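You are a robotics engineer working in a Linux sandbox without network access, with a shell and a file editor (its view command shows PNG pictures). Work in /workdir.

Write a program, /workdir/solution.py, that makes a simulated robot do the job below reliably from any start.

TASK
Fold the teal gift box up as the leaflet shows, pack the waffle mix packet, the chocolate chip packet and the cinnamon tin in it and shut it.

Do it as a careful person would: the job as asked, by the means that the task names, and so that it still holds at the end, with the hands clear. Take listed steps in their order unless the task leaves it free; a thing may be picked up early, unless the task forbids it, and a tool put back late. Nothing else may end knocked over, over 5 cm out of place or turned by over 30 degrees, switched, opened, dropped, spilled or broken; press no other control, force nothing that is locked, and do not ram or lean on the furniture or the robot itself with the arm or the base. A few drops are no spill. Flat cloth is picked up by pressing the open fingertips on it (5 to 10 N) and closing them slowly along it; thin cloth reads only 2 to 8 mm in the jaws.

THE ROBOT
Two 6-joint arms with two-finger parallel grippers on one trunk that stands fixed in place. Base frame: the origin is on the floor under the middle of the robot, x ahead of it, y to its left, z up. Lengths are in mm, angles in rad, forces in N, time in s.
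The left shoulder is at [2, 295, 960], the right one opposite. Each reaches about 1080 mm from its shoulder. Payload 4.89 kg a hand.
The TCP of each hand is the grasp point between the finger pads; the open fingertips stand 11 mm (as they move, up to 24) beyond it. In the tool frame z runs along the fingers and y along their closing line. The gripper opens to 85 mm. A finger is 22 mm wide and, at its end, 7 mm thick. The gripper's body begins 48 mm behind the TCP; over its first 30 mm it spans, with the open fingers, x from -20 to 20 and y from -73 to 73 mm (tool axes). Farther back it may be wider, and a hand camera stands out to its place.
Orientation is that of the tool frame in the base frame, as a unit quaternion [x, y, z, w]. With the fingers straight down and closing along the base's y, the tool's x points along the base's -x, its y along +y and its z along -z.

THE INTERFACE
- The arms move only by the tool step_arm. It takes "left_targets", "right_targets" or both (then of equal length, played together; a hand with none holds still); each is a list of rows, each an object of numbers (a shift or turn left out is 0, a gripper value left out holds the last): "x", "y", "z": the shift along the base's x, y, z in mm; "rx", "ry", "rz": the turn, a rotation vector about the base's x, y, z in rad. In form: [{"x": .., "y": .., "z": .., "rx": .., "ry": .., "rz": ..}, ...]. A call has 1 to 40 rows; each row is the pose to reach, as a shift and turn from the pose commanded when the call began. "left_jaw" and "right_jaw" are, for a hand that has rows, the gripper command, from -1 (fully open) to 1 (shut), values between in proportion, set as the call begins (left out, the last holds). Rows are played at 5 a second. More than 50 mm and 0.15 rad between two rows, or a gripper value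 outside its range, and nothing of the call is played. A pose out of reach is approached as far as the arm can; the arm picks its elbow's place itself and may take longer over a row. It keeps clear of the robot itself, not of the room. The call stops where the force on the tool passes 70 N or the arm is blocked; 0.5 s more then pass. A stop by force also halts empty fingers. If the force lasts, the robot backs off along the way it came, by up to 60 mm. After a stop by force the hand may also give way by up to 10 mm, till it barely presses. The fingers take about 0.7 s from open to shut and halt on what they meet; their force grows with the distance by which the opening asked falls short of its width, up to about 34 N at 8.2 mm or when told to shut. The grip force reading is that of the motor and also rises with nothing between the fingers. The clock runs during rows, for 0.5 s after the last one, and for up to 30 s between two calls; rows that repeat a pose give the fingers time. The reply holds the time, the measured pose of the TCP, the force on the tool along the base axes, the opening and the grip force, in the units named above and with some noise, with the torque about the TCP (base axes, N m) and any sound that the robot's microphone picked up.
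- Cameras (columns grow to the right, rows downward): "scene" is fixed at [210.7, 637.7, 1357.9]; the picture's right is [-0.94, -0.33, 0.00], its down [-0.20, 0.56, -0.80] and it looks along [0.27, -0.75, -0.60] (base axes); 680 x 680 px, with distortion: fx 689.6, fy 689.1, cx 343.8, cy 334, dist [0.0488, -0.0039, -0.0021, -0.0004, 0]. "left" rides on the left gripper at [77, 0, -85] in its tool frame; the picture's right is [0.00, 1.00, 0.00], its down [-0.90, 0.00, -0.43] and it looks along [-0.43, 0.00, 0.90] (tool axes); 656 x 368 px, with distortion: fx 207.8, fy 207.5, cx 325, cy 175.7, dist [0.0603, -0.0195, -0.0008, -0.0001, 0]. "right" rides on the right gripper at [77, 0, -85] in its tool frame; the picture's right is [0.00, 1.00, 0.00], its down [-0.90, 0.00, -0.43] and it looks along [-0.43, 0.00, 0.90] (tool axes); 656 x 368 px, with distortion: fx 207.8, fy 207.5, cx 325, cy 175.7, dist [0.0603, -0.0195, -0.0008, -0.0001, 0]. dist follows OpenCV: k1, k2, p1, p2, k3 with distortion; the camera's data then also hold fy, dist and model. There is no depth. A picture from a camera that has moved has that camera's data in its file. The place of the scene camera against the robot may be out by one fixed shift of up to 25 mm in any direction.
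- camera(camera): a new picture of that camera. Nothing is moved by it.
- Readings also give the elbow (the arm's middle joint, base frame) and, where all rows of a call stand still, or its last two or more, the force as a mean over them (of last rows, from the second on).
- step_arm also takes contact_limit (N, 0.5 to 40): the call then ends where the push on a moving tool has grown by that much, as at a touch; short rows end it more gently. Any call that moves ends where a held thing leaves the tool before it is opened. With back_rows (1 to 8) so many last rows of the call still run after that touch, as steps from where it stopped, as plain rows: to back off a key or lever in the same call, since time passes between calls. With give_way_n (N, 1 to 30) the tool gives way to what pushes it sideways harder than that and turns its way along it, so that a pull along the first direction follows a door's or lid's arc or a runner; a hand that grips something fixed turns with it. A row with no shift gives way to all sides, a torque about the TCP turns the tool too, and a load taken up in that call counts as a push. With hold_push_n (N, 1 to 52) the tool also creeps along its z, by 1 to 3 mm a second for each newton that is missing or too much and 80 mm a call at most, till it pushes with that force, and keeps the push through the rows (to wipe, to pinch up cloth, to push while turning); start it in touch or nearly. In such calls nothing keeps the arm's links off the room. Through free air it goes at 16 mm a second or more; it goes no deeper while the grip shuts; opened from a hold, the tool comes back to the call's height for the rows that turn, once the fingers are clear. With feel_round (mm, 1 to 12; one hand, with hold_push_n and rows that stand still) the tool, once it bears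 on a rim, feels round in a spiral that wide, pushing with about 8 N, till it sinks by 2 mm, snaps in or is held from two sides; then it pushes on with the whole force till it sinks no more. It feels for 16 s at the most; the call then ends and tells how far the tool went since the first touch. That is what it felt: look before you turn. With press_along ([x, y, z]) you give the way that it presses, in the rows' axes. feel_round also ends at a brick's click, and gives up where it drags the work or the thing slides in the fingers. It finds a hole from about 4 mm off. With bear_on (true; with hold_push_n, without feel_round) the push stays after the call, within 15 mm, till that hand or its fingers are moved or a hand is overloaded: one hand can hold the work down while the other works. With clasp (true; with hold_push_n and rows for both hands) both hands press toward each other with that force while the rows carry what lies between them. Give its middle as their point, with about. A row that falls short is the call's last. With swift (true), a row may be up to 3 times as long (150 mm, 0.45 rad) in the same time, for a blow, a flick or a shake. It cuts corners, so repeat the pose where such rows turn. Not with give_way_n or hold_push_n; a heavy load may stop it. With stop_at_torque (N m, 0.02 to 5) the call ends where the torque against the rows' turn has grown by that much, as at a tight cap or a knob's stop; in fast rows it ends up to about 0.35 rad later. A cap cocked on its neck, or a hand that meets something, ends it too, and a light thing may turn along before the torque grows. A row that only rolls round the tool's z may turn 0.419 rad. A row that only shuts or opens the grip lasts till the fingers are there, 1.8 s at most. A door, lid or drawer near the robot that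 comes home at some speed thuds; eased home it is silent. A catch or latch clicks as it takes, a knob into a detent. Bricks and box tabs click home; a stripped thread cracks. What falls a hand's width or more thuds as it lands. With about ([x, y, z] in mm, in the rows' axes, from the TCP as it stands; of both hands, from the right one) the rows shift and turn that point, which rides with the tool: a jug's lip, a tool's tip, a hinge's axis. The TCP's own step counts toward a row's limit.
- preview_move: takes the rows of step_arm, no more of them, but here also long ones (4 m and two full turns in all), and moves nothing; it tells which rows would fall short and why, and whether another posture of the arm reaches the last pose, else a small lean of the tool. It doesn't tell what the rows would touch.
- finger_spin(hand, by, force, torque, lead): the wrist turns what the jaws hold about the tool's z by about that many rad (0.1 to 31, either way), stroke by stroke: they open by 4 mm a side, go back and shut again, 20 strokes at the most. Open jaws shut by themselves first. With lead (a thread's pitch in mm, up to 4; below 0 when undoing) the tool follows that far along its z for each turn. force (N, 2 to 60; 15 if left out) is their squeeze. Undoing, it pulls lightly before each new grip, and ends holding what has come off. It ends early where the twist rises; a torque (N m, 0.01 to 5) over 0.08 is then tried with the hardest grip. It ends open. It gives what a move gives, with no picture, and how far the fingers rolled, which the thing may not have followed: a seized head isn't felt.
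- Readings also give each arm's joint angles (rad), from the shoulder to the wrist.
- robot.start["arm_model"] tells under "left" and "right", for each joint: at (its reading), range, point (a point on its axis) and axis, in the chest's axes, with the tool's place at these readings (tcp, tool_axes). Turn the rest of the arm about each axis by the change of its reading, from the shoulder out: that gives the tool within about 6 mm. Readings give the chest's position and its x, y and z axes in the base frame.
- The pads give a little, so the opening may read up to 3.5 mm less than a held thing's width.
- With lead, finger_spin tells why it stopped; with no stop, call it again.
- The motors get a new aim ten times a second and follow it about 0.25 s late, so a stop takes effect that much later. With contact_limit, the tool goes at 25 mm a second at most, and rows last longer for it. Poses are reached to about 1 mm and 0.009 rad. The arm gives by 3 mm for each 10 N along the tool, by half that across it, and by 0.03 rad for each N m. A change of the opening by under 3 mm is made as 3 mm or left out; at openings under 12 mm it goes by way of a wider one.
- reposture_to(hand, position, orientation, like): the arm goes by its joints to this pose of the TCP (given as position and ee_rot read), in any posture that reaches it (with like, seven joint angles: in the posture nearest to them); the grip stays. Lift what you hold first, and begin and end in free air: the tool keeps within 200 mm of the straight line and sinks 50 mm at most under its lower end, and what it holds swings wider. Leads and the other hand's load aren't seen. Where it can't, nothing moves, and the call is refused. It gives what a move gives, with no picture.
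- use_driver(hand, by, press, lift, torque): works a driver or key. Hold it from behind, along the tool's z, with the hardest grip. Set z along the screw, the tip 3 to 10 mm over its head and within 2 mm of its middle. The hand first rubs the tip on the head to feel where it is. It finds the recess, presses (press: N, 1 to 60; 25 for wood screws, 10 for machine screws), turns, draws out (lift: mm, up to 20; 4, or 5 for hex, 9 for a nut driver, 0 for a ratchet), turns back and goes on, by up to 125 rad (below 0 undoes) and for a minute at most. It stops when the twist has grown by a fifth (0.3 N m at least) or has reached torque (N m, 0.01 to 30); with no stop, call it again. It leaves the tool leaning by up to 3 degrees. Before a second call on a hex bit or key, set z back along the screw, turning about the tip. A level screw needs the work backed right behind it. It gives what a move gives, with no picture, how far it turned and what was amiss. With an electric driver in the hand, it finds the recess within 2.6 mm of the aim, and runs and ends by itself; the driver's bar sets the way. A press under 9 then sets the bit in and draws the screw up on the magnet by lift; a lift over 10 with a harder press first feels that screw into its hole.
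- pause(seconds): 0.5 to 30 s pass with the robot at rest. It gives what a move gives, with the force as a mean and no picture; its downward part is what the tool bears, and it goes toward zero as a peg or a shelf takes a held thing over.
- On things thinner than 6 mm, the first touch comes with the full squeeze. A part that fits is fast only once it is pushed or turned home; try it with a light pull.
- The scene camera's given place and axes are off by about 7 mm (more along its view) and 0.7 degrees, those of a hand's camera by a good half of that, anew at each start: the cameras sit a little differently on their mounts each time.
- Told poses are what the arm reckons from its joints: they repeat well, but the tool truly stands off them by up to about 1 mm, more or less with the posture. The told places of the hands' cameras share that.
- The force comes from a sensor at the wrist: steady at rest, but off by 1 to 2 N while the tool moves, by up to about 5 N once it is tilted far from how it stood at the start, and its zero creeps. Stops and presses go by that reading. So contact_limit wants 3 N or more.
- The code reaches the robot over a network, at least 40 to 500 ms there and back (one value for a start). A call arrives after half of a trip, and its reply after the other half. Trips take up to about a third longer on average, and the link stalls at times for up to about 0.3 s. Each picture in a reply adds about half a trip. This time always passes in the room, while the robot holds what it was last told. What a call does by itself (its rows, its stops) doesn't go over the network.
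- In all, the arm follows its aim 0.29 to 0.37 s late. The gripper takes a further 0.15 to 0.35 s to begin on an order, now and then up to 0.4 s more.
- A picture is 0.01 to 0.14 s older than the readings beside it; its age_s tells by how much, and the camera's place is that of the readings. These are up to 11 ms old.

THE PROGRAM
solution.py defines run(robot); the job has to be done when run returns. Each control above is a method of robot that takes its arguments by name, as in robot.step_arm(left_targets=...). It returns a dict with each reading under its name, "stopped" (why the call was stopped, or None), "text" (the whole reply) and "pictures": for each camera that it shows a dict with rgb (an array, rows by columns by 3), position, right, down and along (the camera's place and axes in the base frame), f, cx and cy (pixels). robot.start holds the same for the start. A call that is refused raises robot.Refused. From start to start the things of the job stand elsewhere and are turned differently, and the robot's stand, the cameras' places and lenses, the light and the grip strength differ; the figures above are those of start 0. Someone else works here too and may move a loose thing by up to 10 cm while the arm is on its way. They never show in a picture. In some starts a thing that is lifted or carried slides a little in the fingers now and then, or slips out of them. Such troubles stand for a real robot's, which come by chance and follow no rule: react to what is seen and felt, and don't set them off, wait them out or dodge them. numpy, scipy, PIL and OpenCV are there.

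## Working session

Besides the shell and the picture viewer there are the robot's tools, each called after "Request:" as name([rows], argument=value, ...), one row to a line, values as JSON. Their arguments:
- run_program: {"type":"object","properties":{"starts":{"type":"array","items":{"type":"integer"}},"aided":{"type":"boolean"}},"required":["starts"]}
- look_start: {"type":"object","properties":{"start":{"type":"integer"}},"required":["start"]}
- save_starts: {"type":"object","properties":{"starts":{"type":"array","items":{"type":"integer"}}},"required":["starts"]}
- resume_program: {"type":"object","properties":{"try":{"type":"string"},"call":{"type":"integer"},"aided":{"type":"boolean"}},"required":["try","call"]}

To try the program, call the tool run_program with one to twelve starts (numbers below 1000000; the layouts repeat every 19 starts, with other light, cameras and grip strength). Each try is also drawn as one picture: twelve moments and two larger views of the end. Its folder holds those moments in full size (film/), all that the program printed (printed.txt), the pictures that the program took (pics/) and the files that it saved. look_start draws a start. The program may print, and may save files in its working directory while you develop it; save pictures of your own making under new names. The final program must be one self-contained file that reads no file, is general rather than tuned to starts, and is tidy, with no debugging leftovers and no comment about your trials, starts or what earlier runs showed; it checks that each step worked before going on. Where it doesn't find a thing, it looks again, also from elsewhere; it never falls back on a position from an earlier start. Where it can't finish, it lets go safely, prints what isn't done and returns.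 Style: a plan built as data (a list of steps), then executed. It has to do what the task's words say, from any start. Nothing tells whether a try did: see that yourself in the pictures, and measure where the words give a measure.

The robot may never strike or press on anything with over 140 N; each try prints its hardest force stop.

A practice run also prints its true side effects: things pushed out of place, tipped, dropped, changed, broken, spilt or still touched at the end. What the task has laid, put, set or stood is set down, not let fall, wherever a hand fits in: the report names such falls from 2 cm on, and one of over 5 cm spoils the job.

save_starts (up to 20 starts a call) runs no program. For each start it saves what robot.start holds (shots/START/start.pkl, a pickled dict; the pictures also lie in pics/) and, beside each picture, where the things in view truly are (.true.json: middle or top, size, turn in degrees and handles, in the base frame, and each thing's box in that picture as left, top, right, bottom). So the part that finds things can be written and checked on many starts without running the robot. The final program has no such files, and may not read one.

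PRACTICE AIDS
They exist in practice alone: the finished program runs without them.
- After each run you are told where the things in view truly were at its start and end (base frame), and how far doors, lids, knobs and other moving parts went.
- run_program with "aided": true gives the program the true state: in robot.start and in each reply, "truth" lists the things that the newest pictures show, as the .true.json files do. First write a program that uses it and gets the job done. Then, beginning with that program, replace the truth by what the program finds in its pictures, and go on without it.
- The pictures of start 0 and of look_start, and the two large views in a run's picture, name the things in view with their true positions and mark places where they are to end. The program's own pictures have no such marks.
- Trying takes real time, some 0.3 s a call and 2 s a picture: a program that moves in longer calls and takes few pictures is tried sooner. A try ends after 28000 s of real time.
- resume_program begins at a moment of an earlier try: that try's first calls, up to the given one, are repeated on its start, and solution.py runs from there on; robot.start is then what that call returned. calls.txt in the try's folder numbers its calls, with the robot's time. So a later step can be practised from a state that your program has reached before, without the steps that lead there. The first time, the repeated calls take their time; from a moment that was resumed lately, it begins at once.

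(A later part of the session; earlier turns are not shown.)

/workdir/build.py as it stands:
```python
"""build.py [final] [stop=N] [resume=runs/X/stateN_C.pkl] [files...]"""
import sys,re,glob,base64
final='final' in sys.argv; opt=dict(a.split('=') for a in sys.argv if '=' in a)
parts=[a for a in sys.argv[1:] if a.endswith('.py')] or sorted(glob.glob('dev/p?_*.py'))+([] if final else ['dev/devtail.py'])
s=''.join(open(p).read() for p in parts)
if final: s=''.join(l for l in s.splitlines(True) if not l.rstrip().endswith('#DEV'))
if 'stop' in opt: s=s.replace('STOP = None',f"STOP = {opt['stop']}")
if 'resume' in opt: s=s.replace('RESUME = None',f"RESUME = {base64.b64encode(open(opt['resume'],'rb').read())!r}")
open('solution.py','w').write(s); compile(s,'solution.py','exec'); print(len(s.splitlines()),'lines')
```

```bash
cd /workdir
cut -c1-170 runs/040_start37/log.txt | head -48; grep -h "drag\|LOOK" runs/040_start35/log.txt | head -14 | cut -c1-170; grep -h "drag\|LOOK\|====" runs/040_start21/log.txt | cut -c1-170; cat runs/040_start37/printed.txt
```

```text
[0] ===== 0 find the box and the items t 0.0 real 0
[27] saw choc [ 709.5 -123.5] 78 score 0.66 err [-0.5  1.5] 0 tilt 0
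[27] saw waff [654. 278.] 32 score 0.44 err [-4. -3.] 6 tilt 0
[27] saw cinn [ 614.5 -245. ] 0 score 0.75 err [-1.5  2. ] 51 tilt 0
[27] LOOK survey [508.4 -92.5 -38.3] err [-0.6  1.5 -0.3] n=0 0.00
[27] z 739.8 table 300.0 -264.0 364.0 [445.  20.] [445.  20.] [480.   0.] [ 1.4 -1.6  2.4  0.1 -0.1  0.1] [-1.7  4.3  2.5  0.1  0.  -0.2]
[27] ===== 1 clear the work space t 66.0 real 101
[31] saw choc [ 709. -126.] 78 score 0.45 err [-1. -1.] 1 tilt 0
[34] gripped chocolate chip packet right -78 36.0 16.6
[35] carried 36.0 16.2 False
[36] down [  25.7 -315.8    4.8] [0.8 0.5 0.3]
[39] saw choc [724. 140.] 0 score 0.63 err [-3.  1.] 0 tilt 0
[44] saw cinn [ 613. -246.] 0 score 0.75 err [-3.  1.] 51 tilt 0
[47] gripped cinnamon tin right -30 39.6 20.8
[48] carried 39.6 21.1 False
[49] down [ -51.5 -336.7    4.8] [-0.1  0.1  1. ]
[52] saw cinn [674.5 203. ] 0 score 0.71 err [-1.5 -3. ] -9 tilt 0
[52] ===== 2 lay the flat box ready t 122.7 real 172
[55] LOOK blank [508.3 -93.  -38.2] err [-0.7  1.  -0.2] n=317 1.00
[55] saw choc [619.5  60.5] 74 score 0.01 err [-107.5  -78.5] 74 tilt 0
[55] saw waff [0. 0.] 0 score -1.00 err [-658. -281.] -26 tilt 0
[55] saw cinn [638.5  95. ] 0 score -0.01 err [ -37.5 -111. ] -9 tilt 0
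[59] drag [508.3 -93. ] -38.2 -> [445.  20.] 0 [ 5.9  4.4 18.4]
[60]   # right stopped in row 3 (right hand): the held thing left the tool; the commanded pose is now the measured one [48.6  0.4 60.7] F [-0.2  0.1 -0.1]
[63] LOOK blank [464.8   9.3 -20.9] err [-0.2  0.3  0.1] n=284 1.00
[63] saw choc [724. 139.] 0 score 0.51 err [-3.  0.] 0 tilt 0
[63] saw waff [566. 178.] 67 score 0.00 err [ -92. -103.] 41 tilt 0
[63] saw cinn [588.  100.5] 0 score 0.01 err [ -88.  -105.5] -9 tilt 0
[67] drag [464.8   9.3] -20.9 -> [445.  20.] 0 [ 3.6  6.7 18.8]
[68]   # right stopped in row 3 (right hand): the held thing left the tool; the commanded pose is now the measured one [48.1  0.5 69.8] F [-0.2  0.3  0.2]
[71] LOOK blank [457.8  23.5 -16.9] err [-0.2  0.5  0.1] n=315 1.00
[71] saw choc [724. 139.] 0 score 0.56 err [-3.  0.] 0 tilt 0
[71] saw waff [561. 192.] 46 score 0.01 err [-97. -89.] 20 tilt 0
[71] saw cinn [588.  109.5] 0 score -0.00 err [-88.  -96.5] -9 tilt 0
[75] drag [457.8  23.5] -16.9 -> [445.  20.] 0 [ 0.9  5.8 18.7]
[76]   # right stopped in row 3 (right hand): the held thing left the tool; the commanded pose is now the measured one [48.6  1.3 61.6] F [-0.3  0.5  0.1]
[79] LOOK blank [456.6  25.8 -16.3] err [-0.4  0.8 -0.3] n=318 1.00
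[79] saw choc [723.5 139. ] 1 score 0.50 err [-3.5  0. ] 1 tilt 0
[79] saw waff [561.5 192.5] 44 score 0.01 err [-96.5 -88.5] 18 tilt 0
[79] saw cinn [548. 193.] 0 score 0.01 err [-128.  -13.] -9 tilt 0
[83] drag [456.6  25.8] -16.3 -> [445.  20.] 0 [ 0.8  6.9 21.5]
[84]   # right stopped in row 3 (right hand): the held thing left the tool; the commanded pose is now the measured one [49.   0.6 61. ] F [-0.5  0.3 -0.2]
[87] LOOK blank [456.   27.  -16.2] err [-1.   1.  -0.2] n=324 1.00
[87] saw choc [724. 140.] 0 score 0.55 err [-3.  1.] 0 tilt 0
[87] saw waff [560.5 196. ] 46 score 0.01 err [-97.5 -85. ] 20 tilt 0
[87] saw cinn [547.5 195.5] 0 score 0.02 err [-128.5  -10.5] -9 tilt 0
[91] drag [456.  27.] -16.2 -> [445.  20.] 0 [ 0.4  6.1 19.3]
[92]   # right stopped in row 3 (right hand): the held thing left the tool; the commanded pose is now the measured one [48.7  1.  61.1] F [ 0.2  0.4 -0.1]
[29] LOOK survey [ 546.3 -120.8  104.4] err [0.3 0.2 0.4] n=0 0.00
[45] LOOK blank [ 546.  -121.2  104.4] err [-0.  -0.2  0.4] n=327 1.00
[49] drag [ 546.  -121.2] 104.4 -> [494.1 -78.8] 61.7 [-5.9  1.  16.4]
[53] LOOK blank [516.  -91.3  92.4] err [ 0.  -0.3  0.4] n=325 1.00
[57] drag [516.  -91.3] 92.4 -> [473.8 -52.5] 50.8 [-5.8  1.  17.1]
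[61] LOOK blank [500.1 -73.8  85.7] err [ 0.1  0.2 -0.3] n=318 1.00
[65] drag [500.1 -73.8] 85.7 -> [464.4 -38.5] 45.1 [-4.3  0.9 14.4]
[69] LOOK blank [494.  -65.8  82.9] err [ 0.   0.2 -0.1] n=309 1.00
[73] drag [494.  -65.8] 82.9 -> [460.1 -31.2] 41.4 [-2.7  0.7 14.8]
[77] LOOK blank [489.7 -60.4  81. ] err [-0.3 -0.4  0. ] n=314 1.00
[81] drag [489.7 -60.4] 81.0 -> [458.2 -28. ] 40.5 [-4.2  2.4 16.3]
[85] LOOK blank [485.4 -54.   79.3] err [ 0.4 -0.   0.3] n=314 1.00
[89] drag [485.4 -54. ] 79.3 -> [455.1 -22. ] 37.3 [-1.9  0.3 16.2]
[93] LOOK blank [480.8 -47.4  77.4] err [-0.2 -0.4  0.4] n=318 1.00
[0] ===== 0 find the box and the items t 0.0 real 0
[27] LOOK survey [397.8 -23.3   4.2] err [ 0.8 -0.3  0.2] n=0 0.00
[27] ===== 1 clear the work space t 71.3 real 103
[54] ===== 2 lay the flat box ready t 139.9 real 186
[57] LOOK blank [398.5 -22.8   4.1] err [1.5 0.2 0.1] n=299 1.00
[61] drag [398.5 -22.8] 4.1 -> [419.  20.] 0 [-6.4  5.4 19.7]
[65] LOOK blank [417.3  10.3   0.9] err [ 1.3  0.3 -0.1] n=302 1.00
[65] ===== 3 None t 162.8 real 219
```

```bash
cd /workdir; ls; wc -l dev/*.py
```

```text
__pycache__
build.py
dev
mk.sh
pics
runs
shots
solution.py
start0
tmp
    70 dev/devtail.py
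    21 dev/e.py
    27 dev/e1.py
    27 dev/e2.py
    16 dev/e3.py
   187 dev/p0_geom.py
   201 dev/p1_vision.py
   284 dev/p2_scene.py
   189 dev/p3_hands.py
   333 dev/p4_setup.py
    39 dev/p6_plan.py
    10 dev/r.py
   175 dev/rep.py
   230 dev/st.py
   230 dev/st_037.py
    36 dev/tv.py
    23 dev/viz.py
   115 dev/xlib.py
  2213 total
```

```bash
cd /workdir; cat dev/p0_geom.py dev/p3_hands.py
```

```text
"""Fold the teal gift box, pack the two packets and the tin in it, and shut it.

Lengths are in mm and angles in degrees. The box frame has its origin under the
middle of the floor panel, u toward the lid, v to the left and z up.
"""
from collections import namedtuple

import cv2
import numpy as np
from scipy.spatial.transform import Rotation
import pickle, traceback  #DEV
np.set_printoptions(precision=1, suppress=True, linewidth=200)  #DEV


class Trouble(Exception):
    """A step did not come out as meant."""


# ---------------------------------------------------------------- geometry

def vec(*values):
    return np.array(values, float)


def unit(vectors):
    return vectors / np.maximum(np.linalg.norm(vectors, axis=-1, keepdims=True), 1e-9)


def sin(angle):
    return np.sin(np.radians(angle))


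def cos(angle):
    return np.cos(np.radians(angle))


def wrap(angle, period=360):
    return (angle + period / 2) % period - period / 2


def turn(axis, angle):
    """The rotation matrix about a unit axis."""
    x, y, z = axis
    cross = np.array([[0, -z, y], [z, 0, -x], [-y, x, 0]], float)
    return np.eye(3) + sin(angle) * cross + (1 - cos(angle)) * cross @ cross


def rise(angle):
    """The direction in the u-z plane that is this far above +u."""
    return vec(cos(angle), 0, sin(angle))


X, Y, Z = np.eye(3)

# ---------------------------------------------------------------- the box

CARD = 1.8           # thickness
HALF_U = 55.7        # from the middle to the creases of the front and back wall
HALF_V = 90.8        # from the middle to the creases of the side walls
WALL = 58.2          # height of the walls
EAR_V = 88.5         # from the middle to the creases of the ears
LID = 109.7          # from the lid's crease to that of the tuck flap
WING_V = 82.4        # from the middle to the creases of the lid's wings
SIDES = {1: 'left', -1: 'right'}

Panel = namedtuple('Panel', 'name parent crease axis outline')


def blank_panels():
    """The flat blank as a tree of panels; a positive angle folds a panel up."""
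    def whole(half):
        return half + [(u, -v) for u, v in reversed(half)]

    back, tuck = HALF_U + WALL, HALF_U + WALL + LID
    ear = [(58.5, EAR_V), (58.5, 136), (62.5, 140), (96.5, 140), (110.5, 115), (112, EAR_V)]
    wing = [(116.5, WING_V), (121.5, 98), (127.5, 106), (141, 118), (163, 132), (201.5, 132),
            (219, WING_V)]
    panels = [
        Panel('floor', None, (0, 0), Y, whole([(-HALF_U, HALF_V), (HALF_U, HALF_V)])),
        Panel('front wall', 'floor', (-HALF_U, 0), Y,
              whole([(-103.7, 4), (-108, 9), (-back, 11.3), (-back, EAR_V), (-HALF_U, EAR_V)])),
        Panel('back wall', 'floor', (HALF_U, 0), -Y, whole([(HALF_U, EAR_V), (back, EAR_V)])),
        Panel('lid', 'back wall', (back, 0), -Y, whole([(back, WING_V), (tuck, WING_V)])),
        Panel('tuck flap', 'lid', (tuck, 0), -Y,
              whole([(tuck, 78), (258, 78), (268.5, 73), (274.5, 64.5), (276.5, 56)])),
    ]
    for sign, side in SIDES.items():
        for name, parent, outline in (
                ('front ear', 'front wall', [(-u, v) for u, v in ear]),
                ('back ear', 'back wall', ear),
                ('outer wall', 'floor',
                 [(-56.7, HALF_V), (-56.7, 148.7), (56.7, 148.7), (56.7, HALF_V)]),
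                ('wall top', side + ' outer wall',
                 [(-53.6, 148.7), (-53.6, 153.5), (53.6, 153.5), (53.6, 148.7)]),
                ('inner wall', side + ' wall top',
                 [(-53.6, 153.5), (-50.4, 210), (50.4, 210), (53.6, 153.5)]),
                ('lid wing', 'lid', wing)):
            outline = [(u, sign * v) for u, v in outline]
            panels.append(Panel(f'{side} {name}', parent, outline[0], sign * X, outline))
    return panels


PANELS = blank_panels()
INDEX = {panel.name: k for k, panel in enumerate(PANELS)}
CREASES = [panel.name for panel in PANELS[1:]]
CORNERS = np.array([(u, v, 0) for panel in PANELS for u, v in panel.outline], float)


def panel_raster():
    """Which panel lies at each half millimetre of the flat blank (-1: none)."""
    raster = np.full((1200, 1200), -1, np.int16)
    for k, panel in enumerate(PANELS):
        corners = np.round((np.array(panel.outline) + 300) * 32).astype(np.int32)
        cv2.fillPoly(raster, [corners], k, shift=4)
    return raster


def outline_samples(spacing=4):
    """Points along all panel outlines: panel index, place and outward normal."""
    owners, places, normals = [], [], []
    for k, panel in enumerate(PANELS):
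        corners = np.array([(u, v, 0) for u, v in panel.outline], float)
        following = np.roll(corners, -1, axis=0)
        sense = np.sign(np.cross(corners, following)[:, 2].sum())
        for a, b in zip(corners, following):
            count = int(np.linalg.norm(b - a) / spacing)
            for share in (np.arange(count) + 1) / (count + 1):
                owners.append(k)
                places.append(a + share * (b - a))
                normals.append(sense * np.cross(unit(b - a), Z))
    return np.array(owners), np.array(places), np.array(normals)


RASTER = panel_raster()
EDGE_OWNER, EDGE_PLACE, EDGE_NORMAL = outline_samples()


def flat_box(x, y, z, heading):
    """The state of a box: its place and heading, and the angle of every crease."""
    return dict(x=x, y=y, z=z, heading=heading, **dict.fromkeys(CREASES, 0.0))


def box_frame(box):
    return vec(box['x'], box['y'], box['z']), turn(Z, box['heading'])


def panel_frames(box):
    """Rotations and shifts that take each panel from the flat blank to the base frame."""
    origin, axes = box_frame(box)
    rotations, shifts = [axes], [origin + Z * CARD / 2]
    for panel in PANELS[1:]:
        parent, crease = INDEX[panel.parent], vec(*panel.crease, 0)
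        fold = turn(panel.axis, box[panel.name])
        rotations.append(rotations[parent] @ fold)
        shifts.append(shifts[parent] + rotations[parent] @ (crease - fold @ crease))
    return np.array(rotations), np.array(shifts)


def cast(frames, eye, rays):
    """The first panel that each ray meets (-1: none), and how far away."""
    rotations, shifts = frames
    starts = np.einsum('kji,kj->ki', rotations, eye - shifts)[:, None]
    ways = rays @ rotations
    with np.errstate(divide='ignore', invalid='ignore'):
        reach = np.nan_to_num(-starts[..., 2] / ways[..., 2], posinf=-1, neginf=-1)
    cells = np.clip((starts[..., :2] + reach[..., None] * ways[..., :2] + 300.25) * 2, 0, 1199)
    met = RASTER[cells[..., 1].astype(int), cells[..., 0].astype(int)]
    reach = np.where((met == np.arange(len(PANELS))[:, None]) & (reach > 0), reach, np.inf)
    nearest = reach.min(axis=0)
    return np.where(np.isfinite(nearest), reach.argmin(axis=0), -1), nearest


# ---------------------------------------------------------------- the grippers

def tip_depth(gap):
    """How far the fingertips stand beyond the TCP at this opening."""
    return np.sqrt(57.5 ** 2 - (37 - (85 - gap) / 2) ** 2) - 33


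def gripper_balls(gap):
    """Balls (x, y, z, radius in the tool frame) that cover a gripper and its wrist."""
    tip, half = tip_depth(gap), gap / 2
    finger = [(half + 3, tip - 7, 14), (half + 5, tip - 19, 15), (half + 6, tip - 32, 17),
              (half + 18, tip - 47, 23), (half / 2 + 34, -48, 25), (46, -72, 28)]
    body = [(0, 0, -75, 37), (-35, 0, -98, 32), (0, 0, -120, 48), (0, 0, -165, 50),
            (0, 0, -215, 60), (0, 0, -270, 70), (77, 0, -95, 27)]
    return np.array([(0, sign * y, z, r) for y, z, r in finger for sign in (1, -1)] + body)


# ---------------------------------------------------------------- moving the hands

Pose = namedtuple('Pose', 'place axes')
DOWN = np.diag([-1.0, 1.0, -1.0])
SHUT, OPEN = 0, 85
CAMERA = vec(77, 0, -85)     # in the tool frame


def attitude(pitch=0, lean=0, roll=0):
    """Tool axes in a hand's own frame, in which v points to that hand's side.

    The wrist leans toward +u by pitch and outward by lean. With roll 0 the jaws close along v
    and the camera is toward -u; with roll -90 they close along u and the camera is outside.
    """
    return turn(X, -lean) @ turn(Y, pitch) @ turn(Z, roll) @ DOWN


def tips(gap=SHUT):
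    """The point midway between the fingertips, in the tool frame."""
    return vec(0, 0, tip_depth(gap))


def pad(axes, toward, gap):
    """The tip of the inner face of the finger that lies in a direction, in the tool frame."""
    return vec(0, np.sign(axes[:, 1] @ toward) * gap / 2, tip_depth(gap))


def shifted(pose, shift):
    return Pose(pose.place + shift, pose.axes)


def drawn_back(pose, distance):
    return shifted(pose, -distance * pose.axes[:, 2])


def rotation_between(start, end):
    return Rotation.from_matrix(end.axes @ start.axes.T).as_rotvec()


def rows_through(start, poses, step):
    """Poses at most step mm and 0.13 rad apart, on straight lines through the given ones."""
    rows = []
    for end in poses:
        twist = rotation_between(start, end)
        count = max(np.linalg.norm(end.place - start.place) / step, np.linalg.norm(twist) / 0.13)
        for share in np.linspace(0, 1, max(int(np.ceil(count)), 1) + 1)[1:]:
            rows.append(Pose(start.place + share * (end.place - start.place),
                             Rotation.from_rotvec(share * twist).as_matrix() @ start.axes))
        start = end
    return rows


class Hand:
    """One arm. Its own frame is the box frame, mirrored for the right hand."""

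    def __init__(self, job, sign):
        self.job, self.sign, self.name = job, sign, SIDES[sign]
        self.mirror = np.diag([1.0, sign, 1.0])
        self.mount = np.zeros(6)
        self.aim = self.pose()
        self.holding = None
        self.dropped = False

    @property
    def other(self):
        return self.job.hands[-self.sign]

    # readings

    def reading(self, name):
        return np.array(self.job.reply[f'{self.name}_{name}'], float)

    def pose(self):
        return Pose(self.reading('position'), Rotation.from_quat(self.reading('ee_rot')).as_matrix())

    def gap(self):
        return float(self.reading('finger_gap'))

    def force(self):
        """The force on the tool in the hand's own frame."""
        steady = f'{self.name}_mean force' in self.job.reply
        return self.reading('mean force' if steady else 'ft_force') @ self.frame()

    def balls(self, pose=None, gap=None):
        pose = pose or self.pose()
        balls = gripper_balls(np.clip(self.gap() if gap is None else gap, SHUT, OPEN))
        return np.column_stack([balls[:, :3] @ pose.axes.T + pose.place, balls[:, 3]])

    def view(self):
        picture = self.job.robot.camera(camera=self.name)['pictures'][self.name]
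        return View(picture, self.mount, np.vstack([self.balls(), self.other.balls()]))

    # poses

    def frame(self):
        return box_frame(self.job.box)[1] @ self.mirror

    def at(self, point, axes, offset=tips()):
        """The pose that puts a point of the tool at a point of the hand's own frame."""
        origin, frame = box_frame(self.job.box)[0], self.frame()
        return Pose(origin + frame @ (np.asarray(point, float) - axes @ offset),
                    frame @ axes @ self.mirror)

    def over(self, place, axes, offset=tips()):
        """The pose that puts a point of the tool at a place in the base frame."""
        return Pose(place - self.mirror @ axes @ offset, self.mirror @ axes @ self.mirror)

    def where(self, offset=tips()):
        """Where a point of the tool is, in the hand's own frame."""
        place, axes = self.pose()
        return (place + axes @ self.mirror @ offset - box_frame(self.job.box)[0]) @ self.frame()

    def by(self, *shift):
        """The commanded pose, shifted in the hand's own frame."""
        return shifted(self.aim, self.frame() @ vec(*shift))

    # motion

    def targets(self, rows):
        return {f'{self.name}_targets': [
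            dict(zip(('x', 'y', 'z', 'rx', 'ry', 'rz'),
                     map(float, [*(row.place - self.aim.place), *rotation_between(self.aim, row)])))
            for row in rows]}

    def play(self, rows, gap, options):
        """One call of the arm. Returns why it stopped early, or None."""
        if gap is not None:
            options = {**options, f'{self.name}_jaw': float(1 - gap / 42.5)}
        reply = self.job.reply = self.job.robot.step_arm(**self.targets(rows), **options)
        self.job.clicks += reply['text'].count('click')
        self.job.told(self, reply, rows, options)  #DEV
        pose, short = self.pose(), 'out of reach' in reply['text']
        load = pose.axes.T @ self.reading('ft_force')
        astray = np.linalg.norm(load) < 3 and np.linalg.norm(pose.place - rows[-1].place) > 1.6
        if reply['stopped'] or short or astray:
            self.aim = pose
        elif 'hold_push_n' in options:
            self.aim = shifted(pose, -pose.axes @ (load * (0.15, 0.15, 0.3)))
        else:
            self.aim = rows[-1]
        if np.linalg.norm(pose.place - rows[-1].place) > 6 and short:
            raise Trouble(f'the {self.name} hand could not reach its aim')
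        return reply['text'] if reply['stopped'] else None

    def move(self, *poses, step=40, gap=None, **options):
        """Moves through poses. With a contact_limit, returns whether it touched something."""
        rows = rows_through(self.aim, poses, step)
        for _ in range(30):
            stop = self.play(rows[:40], gap, options)
            if stop is None:
                rows = rows[40:]
            elif 'changed by as much' in stop:
                return True
            elif 'left the tool' in stop:
                self.dropped = True
                reached = np.argmin([np.linalg.norm(row.place - self.aim.place) for row in rows[:40]])
                rows = rows[reached:]
            else:
                raise Trouble(f'the {self.name} hand met something')
            if not rows:
                return False
            rows = rows_through(self.aim, rows, 45)
        raise Trouble(f'the {self.name} hand keeps stopping')

    def reaches(self, *poses):
        return 'short by' not in self.job.robot.preview_move(**self.targets(poses))['text']

    def lift_to(self, height):
        """Goes straight up, if need be, till the fingertips are this high above the table."""
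        missing = height - self.where()[2]
        if missing > 3:
            self.move(self.by(0, 0, missing))

    def stay(self, rows=2, **options):
        self.move(*[self.aim] * rows, **options)

    def grip(self, gap):
        self.stay(1, gap=gap)

    def feel(self, pose, force=3, step=1.5):
        """Moves slowly toward a pose till it touches something."""
        if not self.move(pose, step=step, contact_limit=force):
            raise Trouble(f'the {self.name} hand felt nothing where it should have')

    def bear_down(self, force):
        """Presses down, and goes on pressing while the other hand works."""
        self.stay(4, hold_push_n=force, bear_on=True, press_along=[0, 0, -1])
```

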